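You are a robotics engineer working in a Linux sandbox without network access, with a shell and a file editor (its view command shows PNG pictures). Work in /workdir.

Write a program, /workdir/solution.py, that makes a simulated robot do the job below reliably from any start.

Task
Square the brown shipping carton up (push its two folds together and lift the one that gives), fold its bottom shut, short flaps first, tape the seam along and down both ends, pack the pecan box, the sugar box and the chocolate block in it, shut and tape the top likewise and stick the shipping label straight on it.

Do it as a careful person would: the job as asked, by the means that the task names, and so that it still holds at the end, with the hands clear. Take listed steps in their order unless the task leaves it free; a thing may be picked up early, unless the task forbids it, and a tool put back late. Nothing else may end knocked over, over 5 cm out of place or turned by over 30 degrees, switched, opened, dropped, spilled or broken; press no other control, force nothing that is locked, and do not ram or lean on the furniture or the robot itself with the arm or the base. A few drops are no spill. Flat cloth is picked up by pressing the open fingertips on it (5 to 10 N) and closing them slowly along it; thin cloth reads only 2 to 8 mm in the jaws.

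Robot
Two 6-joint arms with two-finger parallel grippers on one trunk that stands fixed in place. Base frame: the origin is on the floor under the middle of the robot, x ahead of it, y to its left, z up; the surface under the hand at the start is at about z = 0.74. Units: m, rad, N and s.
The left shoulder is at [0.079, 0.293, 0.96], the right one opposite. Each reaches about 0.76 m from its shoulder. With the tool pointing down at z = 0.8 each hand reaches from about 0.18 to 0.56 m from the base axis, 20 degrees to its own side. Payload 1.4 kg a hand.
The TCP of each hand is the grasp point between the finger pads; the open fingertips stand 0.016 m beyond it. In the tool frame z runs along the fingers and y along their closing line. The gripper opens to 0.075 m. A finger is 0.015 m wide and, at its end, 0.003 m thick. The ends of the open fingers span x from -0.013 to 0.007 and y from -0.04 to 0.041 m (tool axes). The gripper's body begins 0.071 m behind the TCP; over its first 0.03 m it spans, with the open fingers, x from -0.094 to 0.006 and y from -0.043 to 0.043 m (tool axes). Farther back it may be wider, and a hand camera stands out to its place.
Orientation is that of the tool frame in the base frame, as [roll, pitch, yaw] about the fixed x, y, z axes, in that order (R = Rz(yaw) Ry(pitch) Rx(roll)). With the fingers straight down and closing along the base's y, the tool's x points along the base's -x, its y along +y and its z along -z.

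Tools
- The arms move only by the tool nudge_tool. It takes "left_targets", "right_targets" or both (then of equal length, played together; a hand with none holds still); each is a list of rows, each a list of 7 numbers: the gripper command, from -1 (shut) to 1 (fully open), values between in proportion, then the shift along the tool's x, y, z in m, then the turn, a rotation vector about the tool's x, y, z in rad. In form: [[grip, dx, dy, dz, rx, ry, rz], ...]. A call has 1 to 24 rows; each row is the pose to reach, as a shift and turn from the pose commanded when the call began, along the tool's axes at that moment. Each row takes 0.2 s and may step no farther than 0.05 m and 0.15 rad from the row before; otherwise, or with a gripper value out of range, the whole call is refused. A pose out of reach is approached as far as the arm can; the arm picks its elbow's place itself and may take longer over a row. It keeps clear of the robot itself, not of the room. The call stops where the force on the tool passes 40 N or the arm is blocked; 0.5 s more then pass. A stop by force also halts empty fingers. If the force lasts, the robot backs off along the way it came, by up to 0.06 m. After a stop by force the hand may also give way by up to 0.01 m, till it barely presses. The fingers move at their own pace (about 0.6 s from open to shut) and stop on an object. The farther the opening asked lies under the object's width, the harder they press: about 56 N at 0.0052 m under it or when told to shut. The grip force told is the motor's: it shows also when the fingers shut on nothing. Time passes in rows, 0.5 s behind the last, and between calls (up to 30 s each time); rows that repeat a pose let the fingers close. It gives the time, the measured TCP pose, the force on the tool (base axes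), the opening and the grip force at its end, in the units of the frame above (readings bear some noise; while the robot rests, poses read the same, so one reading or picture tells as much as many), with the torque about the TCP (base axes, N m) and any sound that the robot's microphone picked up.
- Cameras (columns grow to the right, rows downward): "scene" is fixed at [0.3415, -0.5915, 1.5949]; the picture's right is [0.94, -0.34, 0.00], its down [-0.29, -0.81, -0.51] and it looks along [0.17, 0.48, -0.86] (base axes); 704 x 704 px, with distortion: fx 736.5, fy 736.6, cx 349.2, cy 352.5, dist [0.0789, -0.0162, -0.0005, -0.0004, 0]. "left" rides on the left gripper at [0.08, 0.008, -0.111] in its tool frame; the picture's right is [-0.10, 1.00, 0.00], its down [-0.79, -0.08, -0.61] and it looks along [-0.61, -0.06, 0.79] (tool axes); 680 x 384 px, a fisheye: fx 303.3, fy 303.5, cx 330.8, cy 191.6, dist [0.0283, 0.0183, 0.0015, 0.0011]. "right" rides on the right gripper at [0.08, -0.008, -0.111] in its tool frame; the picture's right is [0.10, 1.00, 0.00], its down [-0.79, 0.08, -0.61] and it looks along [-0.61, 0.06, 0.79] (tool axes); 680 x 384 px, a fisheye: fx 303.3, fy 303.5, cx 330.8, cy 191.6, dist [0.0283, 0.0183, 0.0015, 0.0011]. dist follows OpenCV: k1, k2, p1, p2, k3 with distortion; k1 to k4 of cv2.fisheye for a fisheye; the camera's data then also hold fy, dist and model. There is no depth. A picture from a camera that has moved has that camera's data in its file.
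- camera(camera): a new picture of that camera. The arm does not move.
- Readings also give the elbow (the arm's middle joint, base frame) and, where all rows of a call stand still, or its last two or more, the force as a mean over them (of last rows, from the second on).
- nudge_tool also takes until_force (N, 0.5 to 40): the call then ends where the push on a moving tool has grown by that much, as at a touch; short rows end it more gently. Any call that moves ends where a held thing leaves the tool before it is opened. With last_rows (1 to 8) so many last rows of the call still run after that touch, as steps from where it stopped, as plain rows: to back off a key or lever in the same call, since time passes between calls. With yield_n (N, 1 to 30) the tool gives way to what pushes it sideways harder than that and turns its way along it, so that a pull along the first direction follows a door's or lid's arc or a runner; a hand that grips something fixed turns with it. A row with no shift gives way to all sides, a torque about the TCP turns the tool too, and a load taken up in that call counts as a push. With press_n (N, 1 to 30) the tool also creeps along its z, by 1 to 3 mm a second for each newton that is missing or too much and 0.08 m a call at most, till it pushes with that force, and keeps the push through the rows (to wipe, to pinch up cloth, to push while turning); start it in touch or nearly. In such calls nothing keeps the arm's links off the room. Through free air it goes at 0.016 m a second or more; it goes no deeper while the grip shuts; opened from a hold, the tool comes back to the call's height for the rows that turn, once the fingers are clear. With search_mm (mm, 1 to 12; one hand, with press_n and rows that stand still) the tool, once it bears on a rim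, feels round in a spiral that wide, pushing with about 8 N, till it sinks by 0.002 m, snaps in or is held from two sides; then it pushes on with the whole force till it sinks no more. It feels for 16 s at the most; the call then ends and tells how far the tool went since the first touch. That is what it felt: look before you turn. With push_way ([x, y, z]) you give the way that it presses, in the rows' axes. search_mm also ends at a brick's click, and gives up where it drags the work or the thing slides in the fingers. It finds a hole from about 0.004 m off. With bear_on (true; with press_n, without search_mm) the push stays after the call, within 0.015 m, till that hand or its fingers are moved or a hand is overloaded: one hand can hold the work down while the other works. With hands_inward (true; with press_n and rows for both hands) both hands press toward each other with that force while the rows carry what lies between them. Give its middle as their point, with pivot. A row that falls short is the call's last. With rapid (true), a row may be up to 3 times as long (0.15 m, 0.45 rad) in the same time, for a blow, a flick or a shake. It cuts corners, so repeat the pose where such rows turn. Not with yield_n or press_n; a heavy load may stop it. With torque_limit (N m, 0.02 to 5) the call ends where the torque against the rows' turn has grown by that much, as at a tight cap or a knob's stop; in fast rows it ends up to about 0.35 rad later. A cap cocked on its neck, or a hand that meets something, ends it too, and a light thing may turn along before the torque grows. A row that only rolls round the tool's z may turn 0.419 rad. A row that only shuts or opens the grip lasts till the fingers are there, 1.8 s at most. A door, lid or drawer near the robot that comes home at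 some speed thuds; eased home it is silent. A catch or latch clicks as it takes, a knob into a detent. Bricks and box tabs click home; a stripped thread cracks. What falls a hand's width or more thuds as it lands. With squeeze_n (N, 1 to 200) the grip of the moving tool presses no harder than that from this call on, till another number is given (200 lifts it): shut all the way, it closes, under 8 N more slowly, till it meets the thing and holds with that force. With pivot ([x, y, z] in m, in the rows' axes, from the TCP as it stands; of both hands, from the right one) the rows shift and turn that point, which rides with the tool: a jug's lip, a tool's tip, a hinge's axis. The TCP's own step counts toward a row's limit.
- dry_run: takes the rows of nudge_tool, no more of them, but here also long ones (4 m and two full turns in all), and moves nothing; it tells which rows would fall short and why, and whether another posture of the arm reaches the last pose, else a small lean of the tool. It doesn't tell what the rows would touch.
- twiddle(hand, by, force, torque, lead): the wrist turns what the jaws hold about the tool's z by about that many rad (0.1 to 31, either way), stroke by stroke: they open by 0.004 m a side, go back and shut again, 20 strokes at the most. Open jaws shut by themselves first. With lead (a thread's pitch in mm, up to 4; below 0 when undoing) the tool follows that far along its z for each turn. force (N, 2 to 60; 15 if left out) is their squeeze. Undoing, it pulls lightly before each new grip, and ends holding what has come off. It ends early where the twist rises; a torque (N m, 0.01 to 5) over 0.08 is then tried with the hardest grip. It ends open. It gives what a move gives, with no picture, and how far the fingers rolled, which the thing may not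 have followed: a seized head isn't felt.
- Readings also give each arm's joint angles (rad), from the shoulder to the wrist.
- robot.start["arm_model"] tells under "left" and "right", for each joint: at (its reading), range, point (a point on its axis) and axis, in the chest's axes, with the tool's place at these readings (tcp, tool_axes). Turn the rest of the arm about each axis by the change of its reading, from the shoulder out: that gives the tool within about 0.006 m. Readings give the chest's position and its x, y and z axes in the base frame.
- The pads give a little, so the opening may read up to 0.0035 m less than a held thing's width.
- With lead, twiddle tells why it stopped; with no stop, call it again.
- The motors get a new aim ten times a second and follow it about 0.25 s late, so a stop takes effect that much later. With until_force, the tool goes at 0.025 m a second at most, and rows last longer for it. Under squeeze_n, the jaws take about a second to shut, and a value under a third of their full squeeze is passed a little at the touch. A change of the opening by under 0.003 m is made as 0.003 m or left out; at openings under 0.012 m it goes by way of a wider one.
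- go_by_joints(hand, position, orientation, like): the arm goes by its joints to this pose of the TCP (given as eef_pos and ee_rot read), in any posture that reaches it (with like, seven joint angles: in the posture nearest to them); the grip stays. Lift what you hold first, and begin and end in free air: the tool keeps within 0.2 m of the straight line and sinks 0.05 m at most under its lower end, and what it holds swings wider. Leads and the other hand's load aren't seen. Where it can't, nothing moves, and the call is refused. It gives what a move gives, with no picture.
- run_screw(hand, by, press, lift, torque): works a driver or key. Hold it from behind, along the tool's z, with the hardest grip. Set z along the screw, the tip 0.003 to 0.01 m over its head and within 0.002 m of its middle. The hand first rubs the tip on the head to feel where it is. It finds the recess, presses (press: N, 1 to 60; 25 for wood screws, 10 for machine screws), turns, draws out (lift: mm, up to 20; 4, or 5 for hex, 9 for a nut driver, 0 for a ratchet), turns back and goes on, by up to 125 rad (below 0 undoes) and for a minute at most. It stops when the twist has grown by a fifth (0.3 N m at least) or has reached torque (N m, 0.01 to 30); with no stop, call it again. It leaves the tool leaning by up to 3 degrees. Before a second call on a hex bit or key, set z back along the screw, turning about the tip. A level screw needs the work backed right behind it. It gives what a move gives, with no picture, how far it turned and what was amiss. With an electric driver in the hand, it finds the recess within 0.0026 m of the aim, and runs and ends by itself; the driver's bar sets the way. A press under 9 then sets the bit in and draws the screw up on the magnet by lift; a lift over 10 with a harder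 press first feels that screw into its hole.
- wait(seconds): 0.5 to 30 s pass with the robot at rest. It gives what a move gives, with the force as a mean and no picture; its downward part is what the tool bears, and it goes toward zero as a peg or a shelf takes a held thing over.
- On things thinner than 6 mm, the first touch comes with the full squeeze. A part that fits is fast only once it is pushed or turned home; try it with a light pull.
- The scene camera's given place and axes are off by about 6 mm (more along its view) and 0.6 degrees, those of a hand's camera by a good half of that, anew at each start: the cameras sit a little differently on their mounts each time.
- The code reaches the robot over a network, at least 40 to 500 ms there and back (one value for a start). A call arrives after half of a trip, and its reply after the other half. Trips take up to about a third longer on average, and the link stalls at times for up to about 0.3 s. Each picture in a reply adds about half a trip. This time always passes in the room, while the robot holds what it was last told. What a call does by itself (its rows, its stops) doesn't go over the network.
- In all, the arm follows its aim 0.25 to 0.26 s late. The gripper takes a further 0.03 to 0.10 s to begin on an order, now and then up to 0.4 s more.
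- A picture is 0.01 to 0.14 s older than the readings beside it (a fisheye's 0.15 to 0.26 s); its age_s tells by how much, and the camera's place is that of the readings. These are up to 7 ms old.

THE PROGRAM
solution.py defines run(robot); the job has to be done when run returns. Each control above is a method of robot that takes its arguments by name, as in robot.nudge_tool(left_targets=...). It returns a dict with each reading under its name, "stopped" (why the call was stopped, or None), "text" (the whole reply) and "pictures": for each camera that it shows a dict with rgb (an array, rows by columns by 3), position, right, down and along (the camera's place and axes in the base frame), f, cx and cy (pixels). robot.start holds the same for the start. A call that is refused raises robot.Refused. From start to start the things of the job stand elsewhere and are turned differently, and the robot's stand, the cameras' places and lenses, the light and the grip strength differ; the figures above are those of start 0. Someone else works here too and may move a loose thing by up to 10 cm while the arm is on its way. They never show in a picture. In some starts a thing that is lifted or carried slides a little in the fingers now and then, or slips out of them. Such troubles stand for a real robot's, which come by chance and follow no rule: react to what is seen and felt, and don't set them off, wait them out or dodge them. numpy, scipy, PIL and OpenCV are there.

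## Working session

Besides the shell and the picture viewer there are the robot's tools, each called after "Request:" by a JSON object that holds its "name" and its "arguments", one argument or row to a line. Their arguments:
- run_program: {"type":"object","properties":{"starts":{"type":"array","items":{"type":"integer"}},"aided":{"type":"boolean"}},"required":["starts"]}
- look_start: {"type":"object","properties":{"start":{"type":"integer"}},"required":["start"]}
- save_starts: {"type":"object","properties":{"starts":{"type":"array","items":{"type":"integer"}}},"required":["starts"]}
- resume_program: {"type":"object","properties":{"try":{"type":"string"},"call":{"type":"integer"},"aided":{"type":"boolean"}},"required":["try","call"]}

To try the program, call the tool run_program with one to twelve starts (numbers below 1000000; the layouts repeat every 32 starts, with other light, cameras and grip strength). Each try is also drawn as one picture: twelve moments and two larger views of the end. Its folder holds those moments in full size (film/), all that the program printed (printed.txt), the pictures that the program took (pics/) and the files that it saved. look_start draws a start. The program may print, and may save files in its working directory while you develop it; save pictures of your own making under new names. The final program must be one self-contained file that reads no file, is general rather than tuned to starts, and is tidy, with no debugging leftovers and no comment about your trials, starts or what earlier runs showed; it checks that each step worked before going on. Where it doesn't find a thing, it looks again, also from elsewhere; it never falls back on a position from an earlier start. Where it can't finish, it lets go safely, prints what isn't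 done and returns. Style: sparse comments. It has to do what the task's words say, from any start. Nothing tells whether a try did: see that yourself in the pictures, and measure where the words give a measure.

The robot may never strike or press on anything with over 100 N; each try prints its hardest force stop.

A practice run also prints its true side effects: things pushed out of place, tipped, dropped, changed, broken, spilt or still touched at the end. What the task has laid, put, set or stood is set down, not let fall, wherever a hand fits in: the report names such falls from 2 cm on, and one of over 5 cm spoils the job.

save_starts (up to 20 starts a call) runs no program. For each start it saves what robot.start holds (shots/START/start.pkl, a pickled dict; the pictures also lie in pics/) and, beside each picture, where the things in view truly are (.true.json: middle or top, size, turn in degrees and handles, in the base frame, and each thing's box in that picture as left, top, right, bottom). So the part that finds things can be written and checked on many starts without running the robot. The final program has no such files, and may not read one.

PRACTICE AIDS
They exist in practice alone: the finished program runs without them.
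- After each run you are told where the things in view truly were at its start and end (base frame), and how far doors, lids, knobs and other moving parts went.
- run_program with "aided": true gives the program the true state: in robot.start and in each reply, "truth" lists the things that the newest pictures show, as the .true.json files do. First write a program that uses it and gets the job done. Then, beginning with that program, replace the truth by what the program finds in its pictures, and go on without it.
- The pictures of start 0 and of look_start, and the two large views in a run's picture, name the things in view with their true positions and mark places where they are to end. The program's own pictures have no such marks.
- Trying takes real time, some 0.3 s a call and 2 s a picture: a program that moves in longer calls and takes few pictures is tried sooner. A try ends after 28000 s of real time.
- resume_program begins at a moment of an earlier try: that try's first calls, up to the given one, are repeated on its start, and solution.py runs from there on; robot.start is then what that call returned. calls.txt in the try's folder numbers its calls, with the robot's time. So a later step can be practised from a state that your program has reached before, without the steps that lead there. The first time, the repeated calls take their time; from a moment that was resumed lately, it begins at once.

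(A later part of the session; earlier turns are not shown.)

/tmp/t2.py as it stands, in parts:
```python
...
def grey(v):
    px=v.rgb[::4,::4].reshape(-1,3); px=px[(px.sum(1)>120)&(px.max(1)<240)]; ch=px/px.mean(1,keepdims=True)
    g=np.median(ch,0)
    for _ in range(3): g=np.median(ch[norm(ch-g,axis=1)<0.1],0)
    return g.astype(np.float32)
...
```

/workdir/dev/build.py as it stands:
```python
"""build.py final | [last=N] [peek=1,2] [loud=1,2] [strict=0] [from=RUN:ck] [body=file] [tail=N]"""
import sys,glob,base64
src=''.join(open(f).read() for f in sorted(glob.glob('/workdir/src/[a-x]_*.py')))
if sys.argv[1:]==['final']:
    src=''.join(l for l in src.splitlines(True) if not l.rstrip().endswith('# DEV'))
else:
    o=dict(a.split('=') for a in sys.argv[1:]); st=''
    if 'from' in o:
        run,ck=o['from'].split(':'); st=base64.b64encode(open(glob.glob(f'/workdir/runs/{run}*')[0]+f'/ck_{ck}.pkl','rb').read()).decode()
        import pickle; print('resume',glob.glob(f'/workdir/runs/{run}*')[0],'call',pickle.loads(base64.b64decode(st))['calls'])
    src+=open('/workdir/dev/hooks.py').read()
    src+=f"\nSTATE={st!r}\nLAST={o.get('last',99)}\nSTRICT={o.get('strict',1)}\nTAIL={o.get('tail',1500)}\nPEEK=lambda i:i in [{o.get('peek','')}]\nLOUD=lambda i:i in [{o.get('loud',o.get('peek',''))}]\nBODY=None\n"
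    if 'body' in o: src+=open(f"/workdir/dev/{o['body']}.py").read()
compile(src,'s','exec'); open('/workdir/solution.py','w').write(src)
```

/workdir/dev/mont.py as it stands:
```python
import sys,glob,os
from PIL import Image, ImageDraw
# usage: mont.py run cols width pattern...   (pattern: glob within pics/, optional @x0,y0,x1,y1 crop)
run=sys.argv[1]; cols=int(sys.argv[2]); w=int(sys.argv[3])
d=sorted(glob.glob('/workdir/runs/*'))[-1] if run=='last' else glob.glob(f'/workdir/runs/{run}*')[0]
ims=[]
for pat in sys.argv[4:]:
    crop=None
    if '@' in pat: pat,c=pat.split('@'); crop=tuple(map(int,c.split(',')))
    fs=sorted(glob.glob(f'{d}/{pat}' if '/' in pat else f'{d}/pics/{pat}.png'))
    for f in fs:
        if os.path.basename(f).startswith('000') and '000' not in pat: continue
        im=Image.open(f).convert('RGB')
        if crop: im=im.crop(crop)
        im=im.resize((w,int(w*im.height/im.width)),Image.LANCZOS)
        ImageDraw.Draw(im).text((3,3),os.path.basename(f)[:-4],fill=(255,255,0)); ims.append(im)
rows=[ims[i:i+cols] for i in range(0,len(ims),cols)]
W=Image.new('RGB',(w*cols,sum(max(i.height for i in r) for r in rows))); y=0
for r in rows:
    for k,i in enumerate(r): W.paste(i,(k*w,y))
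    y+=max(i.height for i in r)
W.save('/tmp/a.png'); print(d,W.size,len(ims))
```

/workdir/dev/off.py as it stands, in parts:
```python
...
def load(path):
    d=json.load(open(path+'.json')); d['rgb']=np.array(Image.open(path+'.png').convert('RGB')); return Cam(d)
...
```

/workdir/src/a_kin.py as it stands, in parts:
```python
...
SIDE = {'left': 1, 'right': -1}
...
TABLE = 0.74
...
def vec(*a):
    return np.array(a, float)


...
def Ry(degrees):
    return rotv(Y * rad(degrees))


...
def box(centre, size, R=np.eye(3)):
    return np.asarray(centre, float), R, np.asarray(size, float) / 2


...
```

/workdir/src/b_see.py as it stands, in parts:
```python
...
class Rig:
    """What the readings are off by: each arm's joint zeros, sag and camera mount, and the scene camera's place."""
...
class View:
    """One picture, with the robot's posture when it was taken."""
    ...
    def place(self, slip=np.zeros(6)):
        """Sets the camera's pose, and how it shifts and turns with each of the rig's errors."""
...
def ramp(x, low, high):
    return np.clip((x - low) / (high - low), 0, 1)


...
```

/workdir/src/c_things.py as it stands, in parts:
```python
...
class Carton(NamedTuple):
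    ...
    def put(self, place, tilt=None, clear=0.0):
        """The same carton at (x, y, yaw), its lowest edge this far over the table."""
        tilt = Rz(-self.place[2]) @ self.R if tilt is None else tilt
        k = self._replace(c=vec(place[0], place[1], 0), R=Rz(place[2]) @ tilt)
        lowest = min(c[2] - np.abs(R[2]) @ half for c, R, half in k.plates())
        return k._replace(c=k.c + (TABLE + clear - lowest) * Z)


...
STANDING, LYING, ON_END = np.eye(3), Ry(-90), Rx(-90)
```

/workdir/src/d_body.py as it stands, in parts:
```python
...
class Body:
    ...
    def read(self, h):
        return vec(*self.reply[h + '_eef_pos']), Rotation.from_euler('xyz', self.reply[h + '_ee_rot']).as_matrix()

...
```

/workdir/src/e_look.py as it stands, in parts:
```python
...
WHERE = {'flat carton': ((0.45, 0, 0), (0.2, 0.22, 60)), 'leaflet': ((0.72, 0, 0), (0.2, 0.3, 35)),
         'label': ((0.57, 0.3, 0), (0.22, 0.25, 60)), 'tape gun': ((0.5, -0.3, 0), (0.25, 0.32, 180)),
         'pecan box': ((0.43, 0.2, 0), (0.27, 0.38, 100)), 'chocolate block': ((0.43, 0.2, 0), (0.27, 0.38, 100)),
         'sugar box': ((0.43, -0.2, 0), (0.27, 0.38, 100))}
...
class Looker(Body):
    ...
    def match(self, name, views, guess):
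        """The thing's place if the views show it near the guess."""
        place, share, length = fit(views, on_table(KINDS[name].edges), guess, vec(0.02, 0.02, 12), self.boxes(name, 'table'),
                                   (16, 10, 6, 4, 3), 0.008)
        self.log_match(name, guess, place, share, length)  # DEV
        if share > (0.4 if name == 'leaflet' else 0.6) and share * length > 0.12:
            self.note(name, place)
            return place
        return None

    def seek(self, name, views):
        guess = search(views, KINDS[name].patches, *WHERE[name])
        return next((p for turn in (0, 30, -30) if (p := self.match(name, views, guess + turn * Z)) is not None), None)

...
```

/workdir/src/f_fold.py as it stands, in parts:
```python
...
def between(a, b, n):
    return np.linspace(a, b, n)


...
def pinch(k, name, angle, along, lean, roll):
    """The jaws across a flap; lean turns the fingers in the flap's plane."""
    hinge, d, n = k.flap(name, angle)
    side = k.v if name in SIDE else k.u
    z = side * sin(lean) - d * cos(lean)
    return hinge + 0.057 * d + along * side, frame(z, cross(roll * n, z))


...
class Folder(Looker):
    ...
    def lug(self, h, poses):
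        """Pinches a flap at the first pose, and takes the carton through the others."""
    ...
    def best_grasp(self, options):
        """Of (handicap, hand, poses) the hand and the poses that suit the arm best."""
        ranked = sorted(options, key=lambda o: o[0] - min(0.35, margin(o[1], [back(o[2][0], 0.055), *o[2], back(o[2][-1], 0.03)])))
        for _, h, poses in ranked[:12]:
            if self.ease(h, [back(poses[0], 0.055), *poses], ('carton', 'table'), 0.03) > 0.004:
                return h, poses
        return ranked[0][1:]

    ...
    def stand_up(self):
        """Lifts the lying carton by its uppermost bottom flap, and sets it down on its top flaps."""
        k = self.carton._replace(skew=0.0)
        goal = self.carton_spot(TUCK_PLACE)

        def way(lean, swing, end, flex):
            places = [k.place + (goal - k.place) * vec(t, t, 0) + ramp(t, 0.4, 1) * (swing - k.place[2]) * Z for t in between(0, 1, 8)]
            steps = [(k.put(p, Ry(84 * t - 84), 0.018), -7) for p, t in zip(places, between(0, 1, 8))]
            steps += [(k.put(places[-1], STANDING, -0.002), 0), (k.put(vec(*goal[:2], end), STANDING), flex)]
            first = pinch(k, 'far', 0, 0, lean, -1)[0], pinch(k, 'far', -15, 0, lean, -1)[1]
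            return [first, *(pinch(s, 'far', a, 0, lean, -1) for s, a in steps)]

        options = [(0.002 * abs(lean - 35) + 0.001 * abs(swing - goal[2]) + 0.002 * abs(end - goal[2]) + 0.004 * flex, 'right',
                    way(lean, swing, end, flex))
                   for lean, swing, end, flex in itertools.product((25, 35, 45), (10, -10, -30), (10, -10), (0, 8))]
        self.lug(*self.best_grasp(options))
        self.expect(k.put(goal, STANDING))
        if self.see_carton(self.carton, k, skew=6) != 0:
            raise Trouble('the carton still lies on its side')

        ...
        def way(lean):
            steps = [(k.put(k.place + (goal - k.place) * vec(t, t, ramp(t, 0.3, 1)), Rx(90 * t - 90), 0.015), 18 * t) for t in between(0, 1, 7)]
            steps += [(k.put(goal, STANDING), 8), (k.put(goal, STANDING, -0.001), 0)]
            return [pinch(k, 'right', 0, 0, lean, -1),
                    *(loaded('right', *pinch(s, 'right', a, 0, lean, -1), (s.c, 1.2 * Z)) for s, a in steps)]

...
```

```bash
cd /workdir; python3 - <<'E'
import re
p='src/f_fold.py'; s=open(p).read()
a=s.index("        def way(lean, swing, end, flex):"); b=s.index("        self.lug(*self.best_grasp(options))")
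s=s[:a]+'''        def way(s, lean, swing, dip, flex):
            places = [k.place + (goal - k.place) * vec(t, t, 0) + ramp(t, 0.3, 1) * (s * swing - k.place[2]) * Z for t in between(0, 1, 8)]
            steps = [(k.put(p, Ry(84 * t - 84), 0.018), -7) for p, t in zip(places, between(0, 1, 8))]
            steps += [(k.put(places[-1], STANDING, -0.002), 0), (k.put(goal, STANDING), flex)]
            first = pinch(k, 'far', 0, 0, -s * lean, s)[0], pinch(k, 'far', -dip, 0, -s * lean, s)[1]
            return [first, *(pinch(c, 'far', angle, 0, -s * lean, s) for c, angle in steps)]

        options = [(0.002 * abs(lean - 35) + 0.002 * abs(s * swing - goal[2]) + 0.004 * (dip + flex), h, way(s, lean, swing, dip, flex))
                   for (h, s), lean, swing, dip, flex in itertools.product(SIDE.items(), (30, 40, 50), (10, 20, 30), (15, 25), (0, 8))]
'''+s[b:]
open(p,'w').write(s)
E
cat > dev/all.sh <<'E'
export OMP_NUM_THREADS=1 OPENBLAS_NUM_THREADS=1; (python3 dev/sim.py $(seq 0 15) "$@" > /tmp/s1.txt &  python3 dev/sim.py $(seq 16 31) "$@" > /tmp/s2.txt; wait); cat /tmp/s1.txt /tmp/s2.txt | grep '^[0-9]' | sed 's/calls.*s  *\[/[/; /calls.*s *$/d' | cut -c1-420
E
time bash dev/all.sh
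```

```text
2 [1]drag_flat r trunk -16; [10]tape r trunk -8
8 calls 45 rows 257 pics 9 5s  FAIL[1] the right hand cannot reach [ 0.49 -0.05  0.82] @square:181 go:122 move:49 rows:94
10 [1]drag_flat l trunk -1
14 [1]drag_flat l trunk -3
26 [10]tape r trunk -28
real	2m28.054s
user	4m45.814s
sys	0m0.173s
```

```bash
cd /workdir; python3 dev/sim.py 8 26 2 loud=1 | grep -v "gap\|went\|down\|fetch"; python3 dev/build.py last=3 peek=1,2,3 loud=0,1,2,3 tail=1900
```

```text
    flat [ 0.53  -0.007 25.537] -> [0.52 0.02 0.  ]
    flat [0.52 0.02 0.  ] -> [ 0.42  0.02 10.  ]
    flat [0.52 0.02 0.  ] -> [ 0.42  0.02 10.  ]
square the carton up: the right hand cannot reach [ 0.49 -0.05  0.82]
8 calls 45 rows 257 pics 9 5s  FAIL[1] the right hand cannot reach [ 0.49 -0.05  0.82] @square:181 go:122 move:49 rows:94
    flat [  0.381  -0.029 -21.161] -> [ 0.42 -0.04 10.  ]
    flat [ 0.42 -0.04 10.  ] -> [ 0.42 -0.04 10.  ]
    gun rest [ 0.515 -0.389 13.235] [ 0.518 -0.41  75.   ] 0.014
    drag pecan box [-0.025  0.016  0.   ] 0.011 0.049
    drag chocolate block [ 0.027 -0.014  0.   ] 0.011 0.057
26 calls 358 rows 2109 pics 96 9s [10]tape:197 r trunk -21; [10]tape:198 r trunk -20; [10]tape:200 r trunk -12; [10]tape:207 r trunk -28
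    flat [  0.349   0.065 -35.054] -> [0.42 0.02 0.  ]
    flat [0.42 0.02 0.  ] -> [0.42 0.02 0.  ]
    gun rest [ 0.555 -0.271 12.   ] [ 0.558 -0.293 75.   ] 0.014
    drag pecan box [0.002 0.03  0.   ] 0.011 0.037
2 calls 355 rows 2104 pics 93 8s [1]drag_flat:147 r trunk -16; [10]tape:207 r trunk -8
```

Request:
{"name": "run_program", "arguments": {
  "starts": [27,0],
  "aided": true
}}

```text
start 27: the program ran to its end; ended at 67 s after 52 calls; force stops 0; side effects: none; picture: runs/066_start27/film.png
truly, at the start (base frame, m): brown shipping carton middle [0.425, 0.1, 0.742], turned -90.0 degrees; pecan box middle [0.436, 0.316, 0.762], turned 87.0 degrees; brown shipping carton inside top [0.375, 0.1, 0.823], turned -90.0 degrees; sugar box middle [0.275, -0.273, 0.762], turned 75.0 degrees; chocolate block middle [0.29, 0.36, 0.753], turned -92.0 degrees; shipping label middle [0.518, 0.31, 0.815], turned -90.0 degrees; brown shipping carton back bottom flap middle [0.329, -0.06, 0.751], turned to 0.0 degrees (shut 90.0, open 0.0); brown shipping carton right bottom flap middle [0.333, -0.09, 0.745], turned to -0.0 degrees (shut 90.0, open 0.0); brown shipping carton left bottom flap middle [0.333, 0.13, 0.748], turned to 0.0 degrees (shut 90.0, open 0.0); brown shipping carton back wall middle [0.425, -0.06, 0.751], turned to 178.0 degrees (shut 90.0, open 0.0); brown shipping carton front bottom flap middle [0.329, 0.1, 0.742], turned to 0.0 degrees (shut 90.0, open 0.0); brown shipping carton left wall middle [0.425, 0.13, 0.748], turned to 2.0 degrees (shut 90.0, open 0.0); label feeder middle [0.544, 0.31, 0.777], turned -90.0 degrees; brown shipping carton right wall middle [0.425, -0.09, 0.745], turned to 2.0 degrees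 (shut 90.0, open 0.0); brown shipping carton left top flap middle [0.517, 0.13, 0.748], turned to 0.0 degrees (shut 90.0, open 0.0); brown shipping carton back top flap middle [0.521, -0.06, 0.751], turned to 0.0 degrees (shut 90.0, open 0.0)
truly, at the end (base frame, m): brown shipping carton middle [0.425, 0.1, 0.742], turned -90.0 degrees; pecan box middle [0.436, 0.316, 0.762], turned 87.0 degrees; brown shipping carton inside top [0.375, 0.1, 0.823], turned -90.0 degrees; sugar box middle [0.275, -0.273, 0.762], turned 75.0 degrees; shipping label middle [0.518, 0.31, 0.815], turned -90.0 degrees; brown shipping carton back top flap middle [0.521, -0.06, 0.751], turned to 0.0 degrees (shut 90.0, open 0.0); brown shipping carton back wall middle [0.425, -0.06, 0.751], turned to 178.0 degrees (shut 90.0, open 0.0); brown shipping carton front top flap middle [0.521, 0.1, 0.742], turned to 0.0 degrees (shut 90.0, open 0.0); brown shipping carton right top flap middle [0.517, -0.09, 0.745], turned to -0.0 degrees (shut 90.0, open 0.0); brown shipping carton left top flap middle [0.517, 0.13, 0.748], turned to 0.0 degrees (shut 90.0, open 0.0); brown shipping carton right wall middle [0.425, -0.09, 0.745], turned to 2.0 degrees (shut 90.0, open 0.0); brown shipping carton left wall middle [0.425, 0.13, 0.748], turned to 2.0 degrees (shut 90.0, open 0.0); brown shipping carton back bottom flap middle [0.329, -0.06, 0.751], turned to 0.0 degrees (shut 90.0, open 0.0); brown shipping carton left bottom flap middle [0.333, 0.13, 0.748], turned to 0.0 degrees (shut 90.0, open 0.0); brown shipping carton front bottom flap middle [0.329, 0.1, 0.742], turned to 0.0 degrees (shut 90.0, open 0.0); brown shipping carton right bottom flap middle [0.333, -0.09, 0.745], turned to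 -0.0 degrees (shut 90.0, open 0.0)
truly, parts that move: brown shipping carton back bottom flap turns from 90 (shut) to 0 (open) degrees: 0 at the start, 0 to 0 on the way, 0 at the end; brown shipping carton right bottom flap turns from 90 (shut) to 0 (open) degrees: -0 at the start, -0 to -0 on the way, -0 at the end; brown shipping carton left bottom flap turns from 90 (shut) to 0 (open) degrees: 0 at the start, 0 to 0 on the way, 0 at the end; brown shipping carton back wall turns from 90 (shut) to 0 (open) degrees: 178 at the start, 178 to 178 on the way, 178 at the end; brown shipping carton front bottom flap turns from 90 (shut) to 0 (open) degrees: 0 at the start, 0 to 0 on the way, 0 at the end; brown shipping carton left wall turns from 90 (shut) to 0 (open) degrees: 2 at the start, 2 to 2 on the way, 2 at the end; brown shipping carton right wall turns from 90 (shut) to 0 (open) degrees: 2 at the start, 2 to 2 on the way, 2 at the end; brown shipping carton left top flap turns from 90 (shut) to 0 (open) degrees: 0 at the start, 0 to 0 on the way, 0 at the end
                                                                                                                                                                                                                                                                                                                                                                                                                                                                                                                                                                                                                                                                                                                                                                                                                                                                                                                                                                                                                                                                                                                                                                                                                                                                                                                                                              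                                                                                                                                                                                                                                                                                                                                                                                                                                                                                                                                      
[0]
saw flat ca (423 11 -2) e(-2 -9 -2) 0.90 0.0
saw leaflet (685 -10 -4) e 0.00 0.0
saw leaflet (685 -10 26) e 0.00 0.1
saw leaflet (682 -10 -39) e 0.02 1.7
saw leaflet (684 -17 -2) e 0.00 0.0
saw leaflet (684 -17 28) e 0.00 0.1
saw leaflet (684 -17 -32) e 0.00 0.3
saw leaflet (688 -21 -1) e 0.00 0.0
saw leaflet (688 -21 29) e 0.00 0.1
saw leaflet (691 -9 -30) e 0.04 0.2
saw leaflet (689 -18 -1) e 0.00 0.0
saw leaflet (689 -18 29) e 0.00 0.1
saw leaflet (689 -18 -31) e 0.00 0.2
saw leaflet (685 -18 -2) e 0.00 0.0
saw leaflet (685 -18 28) e 0.00 0.1
saw leaflet (685 -18 -32) e 0.00 0.3
FAIL find the things: the leaflet is not to be seen
calls 52 time 66 real 149

start 0: the program ran to its end; ended at 67 s after 52 calls; force stops 0; side effects: none; picture: runs/066_start0/film.png
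truly, at the start (base frame, m): brown shipping carton middle [0.506, -0.044, 0.742], turned -66.0 degrees; pecan box middle [0.476, 0.215, 0.762], turned -82.0 degrees; brown shipping carton inside top [0.461, -0.064, 0.823], turned -66.0 degrees; sugar box middle [0.34, -0.37, 0.762], turned -104.0 degrees; chocolate block middle [0.361, 0.226, 0.753], turned -29.0 degrees; shipping label middle [0.593, 0.241, 0.815], turned -57.0 degrees; brown shipping carton left bottom flap middle [0.41, -0.054, 0.748], turned to 0.0 degrees (shut 90.0, open 0.0); brown shipping carton front bottom flap middle [0.418, -0.083, 0.742], turned to 0.0 degrees (shut 90.0, open 0.0); brown shipping carton back bottom flap middle [0.483, -0.229, 0.751], turned to 0.0 degrees (shut 90.0, open 0.0); brown shipping carton left wall middle [0.494, -0.016, 0.748], turned to 2.0 degrees (shut 90.0, open 0.0); brown shipping carton right bottom flap middle [0.499, -0.255, 0.745], turned to -0.0 degrees (shut 90.0, open 0.0); label feeder middle [0.615, 0.255, 0.777], turned -57.0 degrees; brown shipping carton back wall middle [0.571, -0.19, 0.751], turned to 178.0 degrees (shut 90.0, open 0.0); brown shipping carton left top flap middle [0.579, 0.021, 0.748], turned to 0.0 degrees (shut 90.0, open 0.0); brown shipping carton right wall middle [0.584, -0.217, 0.745], turned to 2.0 degrees (shut 90.0, open 0.0); brown shipping carton front top flap middle [0.594, -0.004, 0.742], turned to 0.0 degrees (shut 90.0, open 0.0)
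truly, at the end (base frame, m): brown shipping carton middle [0.506, -0.044, 0.742], turned -66.0 degrees; pecan box middle [0.476, 0.215, 0.762], turned -82.0 degrees; brown shipping carton inside top [0.461, -0.064, 0.823], turned -66.0 degrees; sugar box middle [0.34, -0.37, 0.762], turned -104.0 degrees; chocolate block middle [0.361, 0.226, 0.753], turned -29.0 degrees; shipping label middle [0.593, 0.241, 0.815], turned -57.0 degrees; label feeder middle [0.615, 0.255, 0.777], turned -57.0 degrees; brown shipping carton back bottom flap middle [0.483, -0.229, 0.751], turned to 0.0 degrees (shut 90.0, open 0.0); brown shipping carton right bottom flap middle [0.499, -0.255, 0.745], turned to -0.0 degrees (shut 90.0, open 0.0); brown shipping carton front bottom flap middle [0.418, -0.083, 0.742], turned to 0.0 degrees (shut 90.0, open 0.0); brown shipping carton left bottom flap middle [0.41, -0.054, 0.748], turned to 0.0 degrees (shut 90.0, open 0.0); brown shipping carton back wall middle [0.571, -0.19, 0.751], turned to 178.0 degrees (shut 90.0, open 0.0); red tape gun middle [0.539, -0.412, 0.769], turned 0.0 degrees; brown shipping carton right wall middle [0.584, -0.217, 0.745], turned to 2.0 degrees (shut 90.0, open 0.0); brown shipping carton left wall middle [0.494, -0.016, 0.748], turned to 2.0 degrees (shut 90.0, open 0.0); brown shipping carton left top flap middle [0.579, 0.021, 0.748], turned to 0.0 degrees (shut 90.0, open 0.0)
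truly, parts that move: brown shipping carton left bottom flap turns from 90 (shut) to 0 (open) degrees: 0 at the start, 0 to 0 on the way, 0 at the end; brown shipping carton front bottom flap turns from 90 (shut) to 0 (open) degrees: 0 at the start, 0 to 0 on the way, 0 at the end; brown shipping carton back bottom flap turns from 90 (shut) to 0 (open) degrees: 0 at the start, 0 to 0 on the way, 0 at the end; brown shipping carton left wall turns from 90 (shut) to 0 (open) degrees: 2 at the start, 2 to 2 on the way, 2 at the end; brown shipping carton right bottom flap turns from 90 (shut) to 0 (open) degrees: -0 at the start, -0 to -0 on the way, -0 at the end; brown shipping carton back wall turns from 90 (shut) to 0 (open) degrees: 178 at the start, 178 to 178 on the way, 178 at the end; brown shipping carton left top flap turns from 90 (shut) to 0 (open) degrees: 0 at the start, 0 to 0 on the way, 0 at the end; brown shipping carton right wall turns from 90 (shut) to 0 (open) degrees: 2 at the start, 2 to 2 on the way, 2 at the end
                                                                                                                                                                                                                                                                                                                                                                                                                                                                                                                                                                                                                                                                                                                                                                                                                                                                                                                                                                                                                                                                                                                                                                                                                                                                                                                                                                                                  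                                                                                                                                                                                                                                                                                                                                                  
[0]
saw flat ca (545 -126 23) e(7 -9 -1) 0.91 0.0
saw leaflet (738 -121 7) e 0.57 0.2
saw label (598 230 31) e(5 -11 -2) 0.00 0.0
saw label (598 230 61) e(5 -11 28) 0.00 0.0
saw label (598 230 1) e(5 -11 -32) 0.00 0.0
saw label (602 234 37) e(9 -7 4) 0.00 0.0
saw label (602 234 67) e(9 -7 34) 0.00 0.0
saw label (602 234 7) e(9 -7 -26) 0.00 0.0
saw label (597 228 34) e(4 -13 1) 0.00 0.0
saw label (597 228 64) e(4 -13 31) 0.00 0.0
saw label (597 228 4) e(4 -13 -29) 0.00 0.0
saw label (604 235 37) e(11 -6 4) 0.00 0.0
saw label (604 235 67) e(11 -6 34) 0.00 0.0
saw label (604 235 7) e(11 -6 -26) 0.00 0.0
saw label (599 228 33) e(6 -13 0) 0.00 0.0
saw label (599 228 63) e(6 -13 30) 0.00 0.0
saw label (599 228 3) e(6 -13 -30) 0.00 0.0
FAIL find the things: the label is not to be seen
calls 52 time 66 real 144
```

```bash
cd /workdir; sed -i "s/vec(0.02, 0.02, 12), self.boxes(name, 'table'),/vec(0.02, 0.02, 12), self.boxes(name, 'table', 'unknown'),/" src/e_look.py
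cat >> dev/lib.py <<'E'
def shots(run):
    """Views of a dev run, with its final rig errors; each has .truth, .n, .stage"""
    d=glob.glob(f'/workdir/runs/{run}*')[0]; S,err=pickle.load(open(d+'/shots.pkl','rb')); rig=Rig(); rig.error=err.copy(); out=[]
    files=[f for f in sorted(glob.glob(d+'/pics/*.png')) if not f.split('/')[-1].startswith('000')]
    assert len(files)==len(S),(len(files),len(S))
    class Lazy:
        def __init__(s,m,f): s.m,s.f=m,f; s.__dict__.update(n=m['n'],name=m['name'],stage=m['stage'],truth=m['truth'])
        def __call__(s):
            m=s.m; rig.grey[m['name']]=m['grey']; R=m['told'][1]
            pic=dict(rgb=np.array(Image.open(s.f).convert('RGB')),position=m['told'][0],right=R[:,0],down=R[:,1],along=R[:,2],f=m['f'][0],fy=m['f'][1],cx=m['c'][0],cy=m['c'][1],dist=m['k'],model='fisheye' if m['fisheye'] else '')
            v=View(m['name'],pic,m['read'],m['hands'],rig); v.truth,v.n,v.stage=m['truth'],m['n'],m['stage']; return v
    return [Lazy(m,f) for m,f in zip(S,files)],rig
E
ls runs/066_start27 runs/066_start27/pics | head -50 | tr '\n' ' '; cat > /tmp/t.py <<'E'
exec(open('/workdir/dev/lib.py').read())
class J(Job):
    def __init__(s): s.places={}; s.world={'table':[box([0.77, 0, TABLE - 0.05], [1.2, 2, 0.1])]}
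    def log_match(s,name,guess,place,share,length): print(name,guess.round(3),place.round(3),'%.2f %.1f'%(share,length))
for run in ('066_start27','066_start0'):
    S,rig=shots(run); V=[s() for s in S[:19]]; j=J(); t=time.time()
    for n in WHERE: j.seek(n,V)
    print(time.time()-t)
E
python3 /tmp/t.py
```

```text
runs/066_start27: calls.txt ck_0.pkl film film.png pics printed.txt shots.pkl solution.py  runs/066_start27/pics: 000_left.json 000_left.png 000_right.json 000_right.png 000_scene.json 000_scene.png 004_scene.json 004_scene.png 005_left.json 005_left.png 006_right.json 006_right.png 008_left.json 008_left.png 011_left.json 011_left.png 013_left.json 013_left.png 016_left.json 016_left.png 018_left.json 018_left.png 021_left.json 021_left.png 023_left.json 023_left.png 026_left.json 026_left.png 029_right.json 029_right.png 032_right.json 032_right.png 034_right.json 034_right.png 037_right.json 037_right.png 039_right.json 039_right.png 042_right.json flat carton [ 0.428  0.01  -1.851] [ 0.423  0.011 -1.768] 0.90 17.0
leaflet [ 0.683 -0.011 -3.747] [ 0.682 -0.017 -1.555] 0.62 19.6
label [ 0.525  0.299 -3.412] [ 0.524  0.298 -1.551] 0.91 4.0
tape gun [ 0.483 -0.324 10.742] [ 0.477 -0.327  9.334] 0.78 13.0
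pecan box [  0.443   0.304 -94.24 ] [  0.442   0.304 -93.533] 0.86 4.4
chocolate block [  0.296   0.337 -92.732] [  0.298   0.355 -93.05 ] 0.83 1.8
sugar box [ 0.267 -0.274 73.586] [ 0.265 -0.278 74.042] 0.80 2.2
9.902871131896973
flat carton [ 0.544 -0.125 23.921] [ 0.545 -0.126 23.327] 0.91 18.6
leaflet [ 0.737 -0.124  7.419] [ 0.736 -0.12   7.568] 0.65 15.3
label [ 0.598  0.229 34.038] [ 0.6    0.23  32.556] 0.94 3.8
tape gun [ 0.55  -0.423 -0.006] [ 0.544 -0.422  0.41 ] 0.84 11.2
pecan box [  0.485   0.206 -87.749] [  0.485   0.207 -81.87 ] 0.94 5.3
chocolate block [  0.377   0.227 -34.799] [  0.37    0.219 -29.652] 0.86 3.1
sugar box [ 0.347 -0.374 75.782] [ 0.345 -0.378 75.885] 0.82 2.3
9.66828179359436
```

```bash
cd /workdir; python3 dev/build.py last=3 peek=1,2,3 loud=1,2,3 tail=1900
```

```text
(no output)
```

Request:
{"name": "run_program", "arguments": {
  "starts": [27,0],
  "aided": true
}}

```text
start 27: the program ran to its end; ended at 235 s after 131 calls; force stops 0; side effects: none; picture: runs/067_start27/film.png
truly, at the start (base frame, m): brown shipping carton middle [0.425, 0.1, 0.742], turned -90.0 degrees; pecan box middle [0.436, 0.316, 0.762], turned 87.0 degrees; brown shipping carton inside top [0.375, 0.1, 0.823], turned -90.0 degrees; sugar box middle [0.275, -0.273, 0.762], turned 75.0 degrees; chocolate block middle [0.29, 0.36, 0.753], turned -92.0 degrees; shipping label middle [0.518, 0.31, 0.815], turned -90.0 degrees; brown shipping carton back bottom flap middle [0.329, -0.06, 0.751], turned to 0.0 degrees (shut 90.0, open 0.0); brown shipping carton right bottom flap middle [0.333, -0.09, 0.745], turned to -0.0 degrees (shut 90.0, open 0.0); brown shipping carton left bottom flap middle [0.333, 0.13,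 0.748], turned to 0.0 degrees (shut 90.0, open 0.0); brown shipping carton back wall middle [0.425, -0.06, 0.751], turned to 178.0 degrees (shut 90.0, open 0.0); brown shipping carton front bottom flap middle [0.329, 0.1, 0.742], turned to 0.0 degrees (shut 90.0, open 0.0); brown shipping carton left wall middle [0.425, 0.13, 0.748], turned to 2.0 degrees (shut 90.0, open 0.0); label feeder middle [0.544, 0.31, 0.777], turned -90.0 degrees; brown shipping carton right wall middle [0.425, -0.09, 0.745], turned to 2.0 degrees (shut 90.0, open 0.0); brown shipping carton left top flap middle [0.517, 0.13, 0.748], turned to 0.0 degrees (shut 90.0, open 0.0); brown shipping carton back top flap middle [0.521, -0.06, 0.751], turned to 0.0 degrees (shut 90.0, open 0.0)
truly, at the end (base frame, m): brown shipping carton middle [0.331, -0.039, 0.876], turned -78.0 degrees; pecan box middle [0.436, 0.316, 0.762], turned 87.0 degrees; brown shipping carton inside top [0.411, -0.022, 0.926], turned -78.0 degrees; sugar box middle [0.274, -0.274, 0.762], turned 76.0 degrees; chocolate block middle [0.29, 0.36, 0.753], turned -92.0 degrees; shipping label middle [0.518, 0.31, 0.815], turned -90.0 degrees; brown shipping carton front bottom flap middle [0.331, -0.039, 0.973], turned to 0.1 degrees (shut 90.0, open 0.0); brown shipping carton left bottom flap middle [0.395, 0.044, 0.927], turned to 91.2 degrees (shut 90.0, open 0.0); brown shipping carton left wall middle [0.388, 0.084, 0.876], turned to 87.6 degrees (shut 90.0, open 0.0); brown shipping carton right bottom flap middle [0.428, -0.095, 0.929], turned to 88.7 degrees (shut 90.0, open 0.0); brown shipping carton right wall middle [0.435, -0.135, 0.876], turned to 87.6 degrees (shut 90.0, open 0.0); brown shipping carton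 back bottom flap middle [0.495, -0.011, 0.973], turned to -3.6 degrees (shut 90.0, open 0.0); brown shipping carton left top flap middle [0.388, 0.084, 0.784], turned to -0.0 degrees (shut 90.0, open 0.0); brown shipping carton front top flap middle [0.331, -0.039, 0.78], turned to 0.8 degrees (shut 90.0, open 0.0); brown shipping carton back wall middle [0.492, -0.011, 0.876], turned to 92.4 degrees (shut 90.0, open 0.0); brown shipping carton right top flap middle [0.435, -0.135, 0.784], turned to -0.0 degrees (shut 90.0, open 0.0)
truly, parts that move: brown shipping carton back bottom flap turns from 90 (shut) to 0 (open) degrees: 0 at the start, -18.7 to 0.8 on the way, -3.6 at the end; brown shipping carton right bottom flap turns from 90 (shut) to 0 (open) degrees: -0 at the start, -0 to 145.9 on the way, 88.7 at the end; brown shipping carton left bottom flap turns from 90 (shut) to 0 (open) degrees: 0 at the start, 0 to 149.7 on the way, 91.2 at the end; brown shipping carton back wall turns from 90 (shut) to 0 (open) degrees: 178 at the start, 45 to 178 on the way, 92.4 at the end; brown shipping carton front bottom flap turns from 90 (shut) to 0 (open) degrees: 0 at the start, 0 to 0.1 on the way, 0.1 at the end; brown shipping carton left wall turns from 90 (shut) to 0 (open) degrees: 2 at the start, 2 to 135 on the way, 87.6 at the end; brown shipping carton right wall turns from 90 (shut) to 0 (open) degrees: 2 at the start, 2 to 135 on the way, 87.6 at the end; brown shipping carton left top flap turns from 90 (shut) to 0 (open) degrees: 0 at the start, 0 to 0 on the way, -0 at the end
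                                                                                                                                                                                                                                                                                                                                                                                                                                                                                                                                                                                                                                                                                                                                                                                                                                                                                                                                                                                                                                                                                                                                                                                                                                                                                                                                                                                                                                                                                                                                                                                                                                            
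[0]
[1]
flat [ 0.423  0.011 -1.775] -> [ 0.4  -0.02  0.  ]
saw flat ca (404 -15 1) e(-3 -7 -2) 0.90 3.1
flat [ 0.404 -0.015  0.585] -> [ 0.404 -0.015  0.585]
contact c(407 0 747) y2 th2  
pressed c(408 0 757) y2 th9  
30 c(413 -5 788) y6 th32  
55 c(422 -25 824) y6 th69 tilt4  
75 c(422 -56 843) y2 th112 tilt10  
95 c(414 -71 836) y0 th125 tilt10  
alone c(408 -66 811) y1 th122  
over c(407 -55 800) y0 th135  
saw k (402 -118 -3) sk2 [ 1  1 -2  1] 0.92 3.1 | c(407 -109 824) y-1 th92 
[2]
lugged c(411 -25 877) y12 th87  
saw k (408 -34 11) sk-2 [-1  4 -2 -7] 0.88 3.4 | c(411 -26 876) y12 th87 bb-4
[3]
poked c(411 -25 876) y12 th87 bb-4 lb90 rb91 
saw k (409 -35 10) sk-1 [50 50  2 -5] 0.86 3.5 | c(411 -25 876) y12 th87 bb-4 lb51 rb51
tucked 136 138 c(411 -25 876) y12 th87 bb-4 lb150 rb146 
saw k (411 -34 11) sk-2 [90 90  2 -5] 0.84 3.6 | c(411 -25 876) y12 th87 bb-4 lb91 rb89
[4]
calls 131 time 234 real 429

start 0: the program ran to its end; ended at 233 s after 131 calls; force stops 0; side effects: none; picture: runs/067_start0/film.png
truly, at the start (base frame, m): brown shipping carton middle [0.506, -0.044, 0.742], turned -66.0 degrees; pecan box middle [0.476, 0.215, 0.762], turned -82.0 degrees; brown shipping carton inside top [0.461, -0.064, 0.823], turned -66.0 degrees; sugar box middle [0.34, -0.37, 0.762], turned -104.0 degrees; chocolate block middle [0.361, 0.226, 0.753], turned -29.0 degrees; shipping label middle [0.593, 0.241, 0.815], turned -57.0 degrees; brown shipping carton left bottom flap middle [0.41, -0.054, 0.748], turned to 0.0 degrees (shut 90.0, open 0.0); brown shipping carton front bottom flap middle [0.418, -0.083, 0.742], turned to 0.0 degrees (shut 90.0, open 0.0); brown shipping carton back bottom flap middle [0.483, -0.229, 0.751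], turned to 0.0 degrees (shut 90.0, open 0.0); brown shipping carton left wall middle [0.494, -0.016, 0.748], turned to 2.0 degrees (shut 90.0, open 0.0); brown shipping carton right bottom flap middle [0.499, -0.255, 0.745], turned to -0.0 degrees (shut 90.0, open 0.0); label feeder middle [0.615, 0.255, 0.777], turned -57.0 degrees; brown shipping carton back wall middle [0.571, -0.19, 0.751], turned to 178.0 degrees (shut 90.0, open 0.0); brown shipping carton left top flap middle [0.579, 0.021, 0.748], turned to 0.0 degrees (shut 90.0, open 0.0); brown shipping carton right wall middle [0.584, -0.217, 0.745], turned to 2.0 degrees (shut 90.0, open 0.0); brown shipping carton front top flap middle [0.594, -0.004, 0.742], turned to 0.0 degrees (shut 90.0, open 0.0)
truly, at the end (base frame, m): brown shipping carton middle [0.317, -0.037, 0.876], turned -79.0 degrees; pecan box middle [0.476, 0.215, 0.762], turned -82.0 degrees; brown shipping carton inside top [0.397, -0.021, 0.926], turned -79.0 degrees; sugar box middle [0.34, -0.37, 0.762], turned -104.0 degrees; chocolate block middle [0.361, 0.226, 0.753], turned -29.0 degrees; shipping label middle [0.593, 0.241, 0.815], turned -57.0 degrees; brown shipping carton front bottom flap middle [0.317, -0.037, 0.973], turned to 0.1 degrees (shut 90.0, open 0.0); brown shipping carton left bottom flap middle [0.383, 0.046, 0.927], turned to 92.4 degrees (shut 90.0, open 0.0); brown shipping carton left wall middle [0.377, 0.086, 0.876], turned to 87.9 degrees (shut 90.0, open 0.0); brown shipping carton right bottom flap middle [0.413, -0.094, 0.927], turned to 91.1 degrees (shut 90.0, open 0.0); brown shipping carton right wall middle [0.419, -0.134, 0.876], turned to 87.9 degrees (shut 90.0, open 0.0); brown shipping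 carton back bottom flap middle [0.482, -0.011, 0.973], turned to -3.9 degrees (shut 90.0, open 0.0); brown shipping carton left top flap middle [0.377, 0.086, 0.784], turned to -0.0 degrees (shut 90.0, open 0.0); brown shipping carton front top flap middle [0.318, -0.037, 0.78], turned to 1.0 degrees (shut 90.0, open 0.0); brown shipping carton back wall middle [0.479, -0.011, 0.876], turned to 92.1 degrees (shut 90.0, open 0.0); brown shipping carton right top flap middle [0.419, -0.134, 0.784], turned to -0.0 degrees (shut 90.0, open 0.0)
truly, parts that move: brown shipping carton left bottom flap turns from 90 (shut) to 0 (open) degrees: 0 at the start, 0 to 151.6 on the way, 92.4 at the end; brown shipping carton front bottom flap turns from 90 (shut) to 0 (open) degrees: 0 at the start, 0 to 0.2 on the way, 0.1 at the end; brown shipping carton back bottom flap turns from 90 (shut) to 0 (open) degrees: 0 at the start, -19.5 to 0.3 on the way, -3.9 at the end; brown shipping carton left wall turns from 90 (shut) to 0 (open) degrees: 2 at the start, 2 to 135 on the way, 87.9 at the end; brown shipping carton right bottom flap turns from 90 (shut) to 0 (open) degrees: -0 at the start, -0 to 149.7 on the way, 91.1 at the end; brown shipping carton back wall turns from 90 (shut) to 0 (open) degrees: 178 at the start, 45 to 178 on the way, 92.1 at the end; brown shipping carton left top flap turns from 90 (shut) to 0 (open) degrees: 0 at the start, 0 to 0 on the way, -0 at the end; brown shipping carton right wall turns from 90 (shut) to 0 (open) degrees: 2 at the start, 2 to 135 on the way, 87.9 at the end
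                                                                                                                                                                                                                                                                                                                                                                                                                                                                                                                                                                                                                                                                                                                                                                                                                                                                                                                                                                                                                                                                                                                                                                                                                                                                                                                                                                                                                                                                                                                                                                                                                                 
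[0]
[1]
flat [ 0.545 -0.126 23.348] -> [ 0.4  -0.08  0.  ]
saw flat ca (411 -84 2) e(8 -10 -1) 0.95 2.7
flat [ 0.411 -0.084  1.617] -> [ 0.411 -0.084  1.617]
contact c(403 -71 747) y2 th2  
pressed c(400 -71 756) y1 th8  
30 c(401 -80 782) y1 th28  
55 c(414 -102 820) y2 th62 tilt4  
75 c(410 -136 848) y-3 th116 tilt12  
95 c(409 -145 844) y-5 th126 tilt9  
alone c(396 -128 816) y2 th114  
over c(398 -114 808) y2 th135 tilt2  
saw k (408 -161 3) sk1 [1 1 0 1] 0.90 3.7 | c(401 -151 824) y3 th92 
[2]
lugged c(398 -24 877) y10 th88  
saw k (405 -32 10) sk-1 [ 3  2  1 -3] 0.92 3.5 | c(398 -24 876) y10 th87 bb-4
[3]
poked c(398 -24 876) y10 th87 bb-4 lb93 rb93 
saw k (404 -32 10) sk-1 [50 50  0 -3] 0.85 3.6 | c(398 -24 876) y10 th87 bb-4 lb53 rb53
tucked 136 142 c(398 -24 876) y10 th87 bb-4 lb152 rb150 
saw k (405 -31 10) sk-1 [90 90  0 -3] 0.85 3.6 | c(398 -24 876) y10 th87 bb-4 lb92 rb91
[4]
calls 131 time 232 real 428
```

```bash
cd /workdir; python3 dev/build.py last=11 peek=4,5,6,7,8,9,10,11 tail=1900 from=067_start27:4
```

```text
resume /workdir/runs/067_start27 call 131
```

Request:
{"name": "resume_program", "arguments": {
  "try": "067_start27",
  "call": 131,
  "aided": true
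}}

```text
start 27: the program ran to its end; ended at 310 s after 53 calls; force stops 0; side effects: kit carton back is still touched; picture: runs/068_start27/film.png
truly, at the start (base frame, m): brown shipping carton middle [0.425, 0.1, 0.742], turned -90.0 degrees; pecan box middle [0.436, 0.316, 0.762], turned 87.0 degrees; brown shipping carton inside top [0.375, 0.1, 0.823], turned -90.0 degrees; sugar box middle [0.275, -0.273, 0.762], turned 75.0 degrees; chocolate block middle [0.29, 0.36, 0.753], turned -92.0 degrees; shipping label middle [0.518, 0.31, 0.815], turned -90.0 degrees; brown shipping carton back bottom flap middle [0.329, -0.06, 0.751], turned to 0.0 degrees (shut 90.0, open 0.0); brown shipping carton right bottom flap middle [0.333, -0.09, 0.745], turned to -0.0 degrees (shut 90.0, open 0.0); brown shipping carton left bottom flap middle [0.333, 0.13, 0.748], turned to 0.0 degrees (shut 90.0, open 0.0); brown shipping carton back wall middle [0.425, -0.06, 0.751], turned to 178.0 degrees (shut 90.0, open 0.0); brown shipping carton front bottom flap middle [0.329, 0.1, 0.742], turned to 0.0 degrees (shut 90.0, open 0.0); brown shipping carton left wall middle [0.425, 0.13, 0.748], turned to 2.0 degrees (shut 90.0, open 0.0); label feeder middle [0.544, 0.31, 0.777], turned -90.0 degrees; brown shipping carton right wall middle [0.425, -0.09, 0.745], turned to 2.0 degrees (shut 90.0, open 0.0); brown shipping carton left top flap middle [0.517, 0.13, 0.748], turned to 0.0 degrees (shut 90.0, open 0.0); brown shipping carton back top flap middle [0.521, -0.06, 0.751], turned to 0.0 degrees (shut 90.0, open 0.0)
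truly, at the end (base frame, m): brown shipping carton middle [0.43, -0.178, 0.866], turned -18.0 degrees; pecan box middle [0.436, 0.316, 0.762], turned 87.0 degrees; sugar box middle [0.274, -0.274, 0.762], turned 76.0 degrees; chocolate block middle [0.29, 0.36, 0.753], turned -92.0 degrees; shipping label middle [0.518, 0.31, 0.815], turned -90.0 degrees; brown shipping carton front bottom flap middle [0.43, -0.178, 0.953], turned to 51.1 degrees (shut 90.0, open 0.0); brown shipping carton left wall middle [0.349, -0.072, 0.896], turned to 88.6 degrees (shut 90.0, open 0.0); brown shipping carton left top flap middle [0.359, -0.04, 0.81], turned to -0.1 degrees (shut 90.0, open 0.0); brown shipping carton back wall middle [0.48, -0.034, 0.926], turned to 91.4 degrees (shut 90.0, open 0.0); brown shipping carton back top flap middle [0.491, 0.0, 0.836], turned to -0.3 degrees (shut 90.0, open 0.0); brown shipping carton left bottom flap middle [0.382, -0.103, 0.944], turned to 89.3 degrees (shut 90.0, open 0.0); brown shipping carton back bottom flap middle [0.469, -0.068, 1.015], turned to 1.0 degrees (shut 90.0, open 0.0); brown shipping carton right bottom flap middle [0.518, -0.146, 0.945], turned to 88.5 degrees (shut 90.0, open 0.0); brown shipping carton front top flap middle [0.442, -0.142, 0.777], turned to 3.4 degrees (shut 90.0, open 0.0); brown shipping carton right wall middle [0.562, -0.14, 0.896], turned to 88.6 degrees (shut 90.0, open 0.0); brown shipping carton right top flap middle [0.572, -0.108, 0.81], turned to 0.0 degrees (shut 90.0, open 0.0)
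truly, parts that move: brown shipping carton back bottom flap turns from 90 (shut) to 0 (open) degrees: 0 at the start, -18.7 to 1 on the way, 1 at the end; brown shipping carton right bottom flap turns from 90 (shut) to 0 (open) degrees: -0 at the start, -0 to 145.9 on the way, 88.5 at the end; brown shipping carton left bottom flap turns from 90 (shut) to 0 (open) degrees: 0 at the start, 0 to 149.7 on the way, 89.3 at the end; brown shipping carton back wall turns from 90 (shut) to 0 (open) degrees: 178 at the start, 45 to 178 on the way, 91.4 at the end; brown shipping carton front bottom flap turns from 90 (shut) to 0 (open) degrees: 0 at the start, -0.5 to 89.1 on the way, 51.1 at the end; brown shipping carton left wall turns from 90 (shut) to 0 (open) degrees: 2 at the start, 2 to 135 on the way, 88.6 at the end; brown shipping carton right wall turns from 90 (shut) to 0 (open) degrees: 2 at the start, 2 to 135 on the way, 88.6 at the end; brown shipping carton left top flap turns from 90 (shut) to 0 (open) degrees: 0 at the start, -0.1 to 0 on the way, -0.1 at the end
                                                                                                                                                                                                                                                                                                                                                                                                                                                                                                                                                                                                                                                                                                                                                                                                                                                                                                                                                                                                                                                                                                                                                                                                                                                                                                                                                         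                                                                                                                                                                                                                                                                        
[4]
lugged c(446 10 876) y68 th87 bb-4 lb91 rb89 
saw k (445 1 67) sk-1 [90 90  2 -6] 0.81 2.7 | c(445 10 876) y68 th87 bb-4 lb91 rb89
gap 3 0.161
gap 7 0.107
yield c(433 -17 876) y71 th87 fb3 lb91 rb89 
half c(412 -63 887) y70 th89 tilt13 fb72 ft11 lb100 rb89 
saw k (431 -27 70) sk-1 [90 90 90  0] 0.22 1.8 | c(410 -65 888) y70 th89 tilt14 fb73 ft11 lb100 rb89
went 3 0.009
went 7 0.047
shut c(406 -61 891) y69 th91 tilt14 fb75 ft6 lb96 rb89 
saw k (438 9 69) sk0 [90 90 90 90] 0.13 1.7 | c(406 -61 891) y69 th91 tilt14 fb75 ft6 lb96 rb89
saw k (480 -85 90) sk-1 [90 90 90 90] 0.17 1.9 | c(455 -105 896) y72 th88 tilt21 fb51 ft4 lb89 rb89
saw k (476 -73 68) sk-4 [90 90 89 90] 0.26 2.1 | c(455 -106 896) y72 th88 tilt21 fb51 ft3 lb89 rb88
saw k (511 -61 69) sk-1 [90 90 90 90] 0.33 1.4 | c(455 -106 896) y72 th88 tilt21 fb51 ft3 lb89 rb88
FAIL shut and tape the bottom: the carton is not as expected
calls 184 time 309 real 151
```

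```bash
cd /workdir; head -30 runs/068_start27/printed.txt | cut -c1-200; ls runs/068_start27/pics | grep png | tr '\n' ' '; grep -l "gap" dev/e*.py; python3 dev/mont.py 068 3 500 '*scene'
```

```text
CK 4 call 131 time 235 real 0
#137 lugged c(446 10 876) y68 th87 bb-4 lb91 rb89 
#137     l(422 -77 977) F[ 1  0 -1] r(244 -202 1062) F[0 0 0]
#145 saw k (445 1 67) sk-1 [90 90  2 -6] 0.81 2.7 | c(445 10 876) y68 th87 bb-4 lb91 rb89
CK 4swivelled call 145 time 252 real 40
#149 gap 3 0.161
#150 gap 7 0.107
#151 yield c(433 -17 876) y71 th87 fb3 lb91 rb89 
#151     l(462 55 970) F[-1 -1  2] r(419 -44 1011) F[1 3 0]
#155 half c(412 -63 887) y70 th89 tilt13 fb72 ft11 lb100 rb89 
#155     l(480 79 967) F[0 0 0] r(406 -42 893) F[ 0  0 -7]
#158 saw k (431 -27 70) sk-1 [90 90 90  0] 0.22 1.8 | c(410 -65 888) y70 th89 tilt14 fb73 ft11 lb100 rb89
#160 went 3 0.009
#161 went 7 0.047
#165 shut c(406 -61 891) y69 th91 tilt14 fb75 ft6 lb96 rb89 
#165     l(444 43 902) F[ 0  0 -1] r(405 -41 895) F[ 0  0 -2]
#169 saw k (438 9 69) sk0 [90 90 90 90] 0.13 1.7 | c(406 -61 891) y69 th91 tilt14 fb75 ft6 lb96 rb89
#177 saw k (480 -85 90) sk-1 [90 90 90 90] 0.17 1.9 | c(455 -105 896) y72 th88 tilt21 fb51 ft4 lb89 rb89
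#180 saw k (476 -73 68) sk-4 [90 90 89 90] 0.26 2.1 | c(455 -106 896) y72 th88 tilt21 fb51 ft3 lb89 rb88
#183 saw k (511 -61 69) sk-1 [90 90 90 90] 0.33 1.4 | c(455 -106 896) y72 th88 tilt21 fb51 ft3 lb89 rb88
shut and tape the bottom: the carton is not as expected
Traceback (most recent call last):
  File "solution.py", line 1704, in work
    step()
    ~~~~^^
  File "solution.py", line 1540, in seal
    self.fold_long()
    ~~~~~~~~~~~~~~^^
  File "solution.py", line 1284, in fold_long
    self.see_carton(k, hands=['right'], flaps=(1, 1, 8, 8))
159_right.png 166_scene.png 172_scene.png 173_left.png 174_right.png 180_scene.png 184_scene.png 185_left.png 186_right.png 187_scene.png 194_scene.png 196_left.png 197_right.png 198_scene.png 205_scene.png 206_right.png 208_scene.png 209_right.png 211_scene.png 212_right.png 213_scene.png dev/e13.py
dev/e14.py
dev/e16.py
dev/e21.py
dev/e26.py
dev/e27.py
dev/e3.py
dev/e9.py
/workdir/runs/068_start27 (1500, 2000) 11
```

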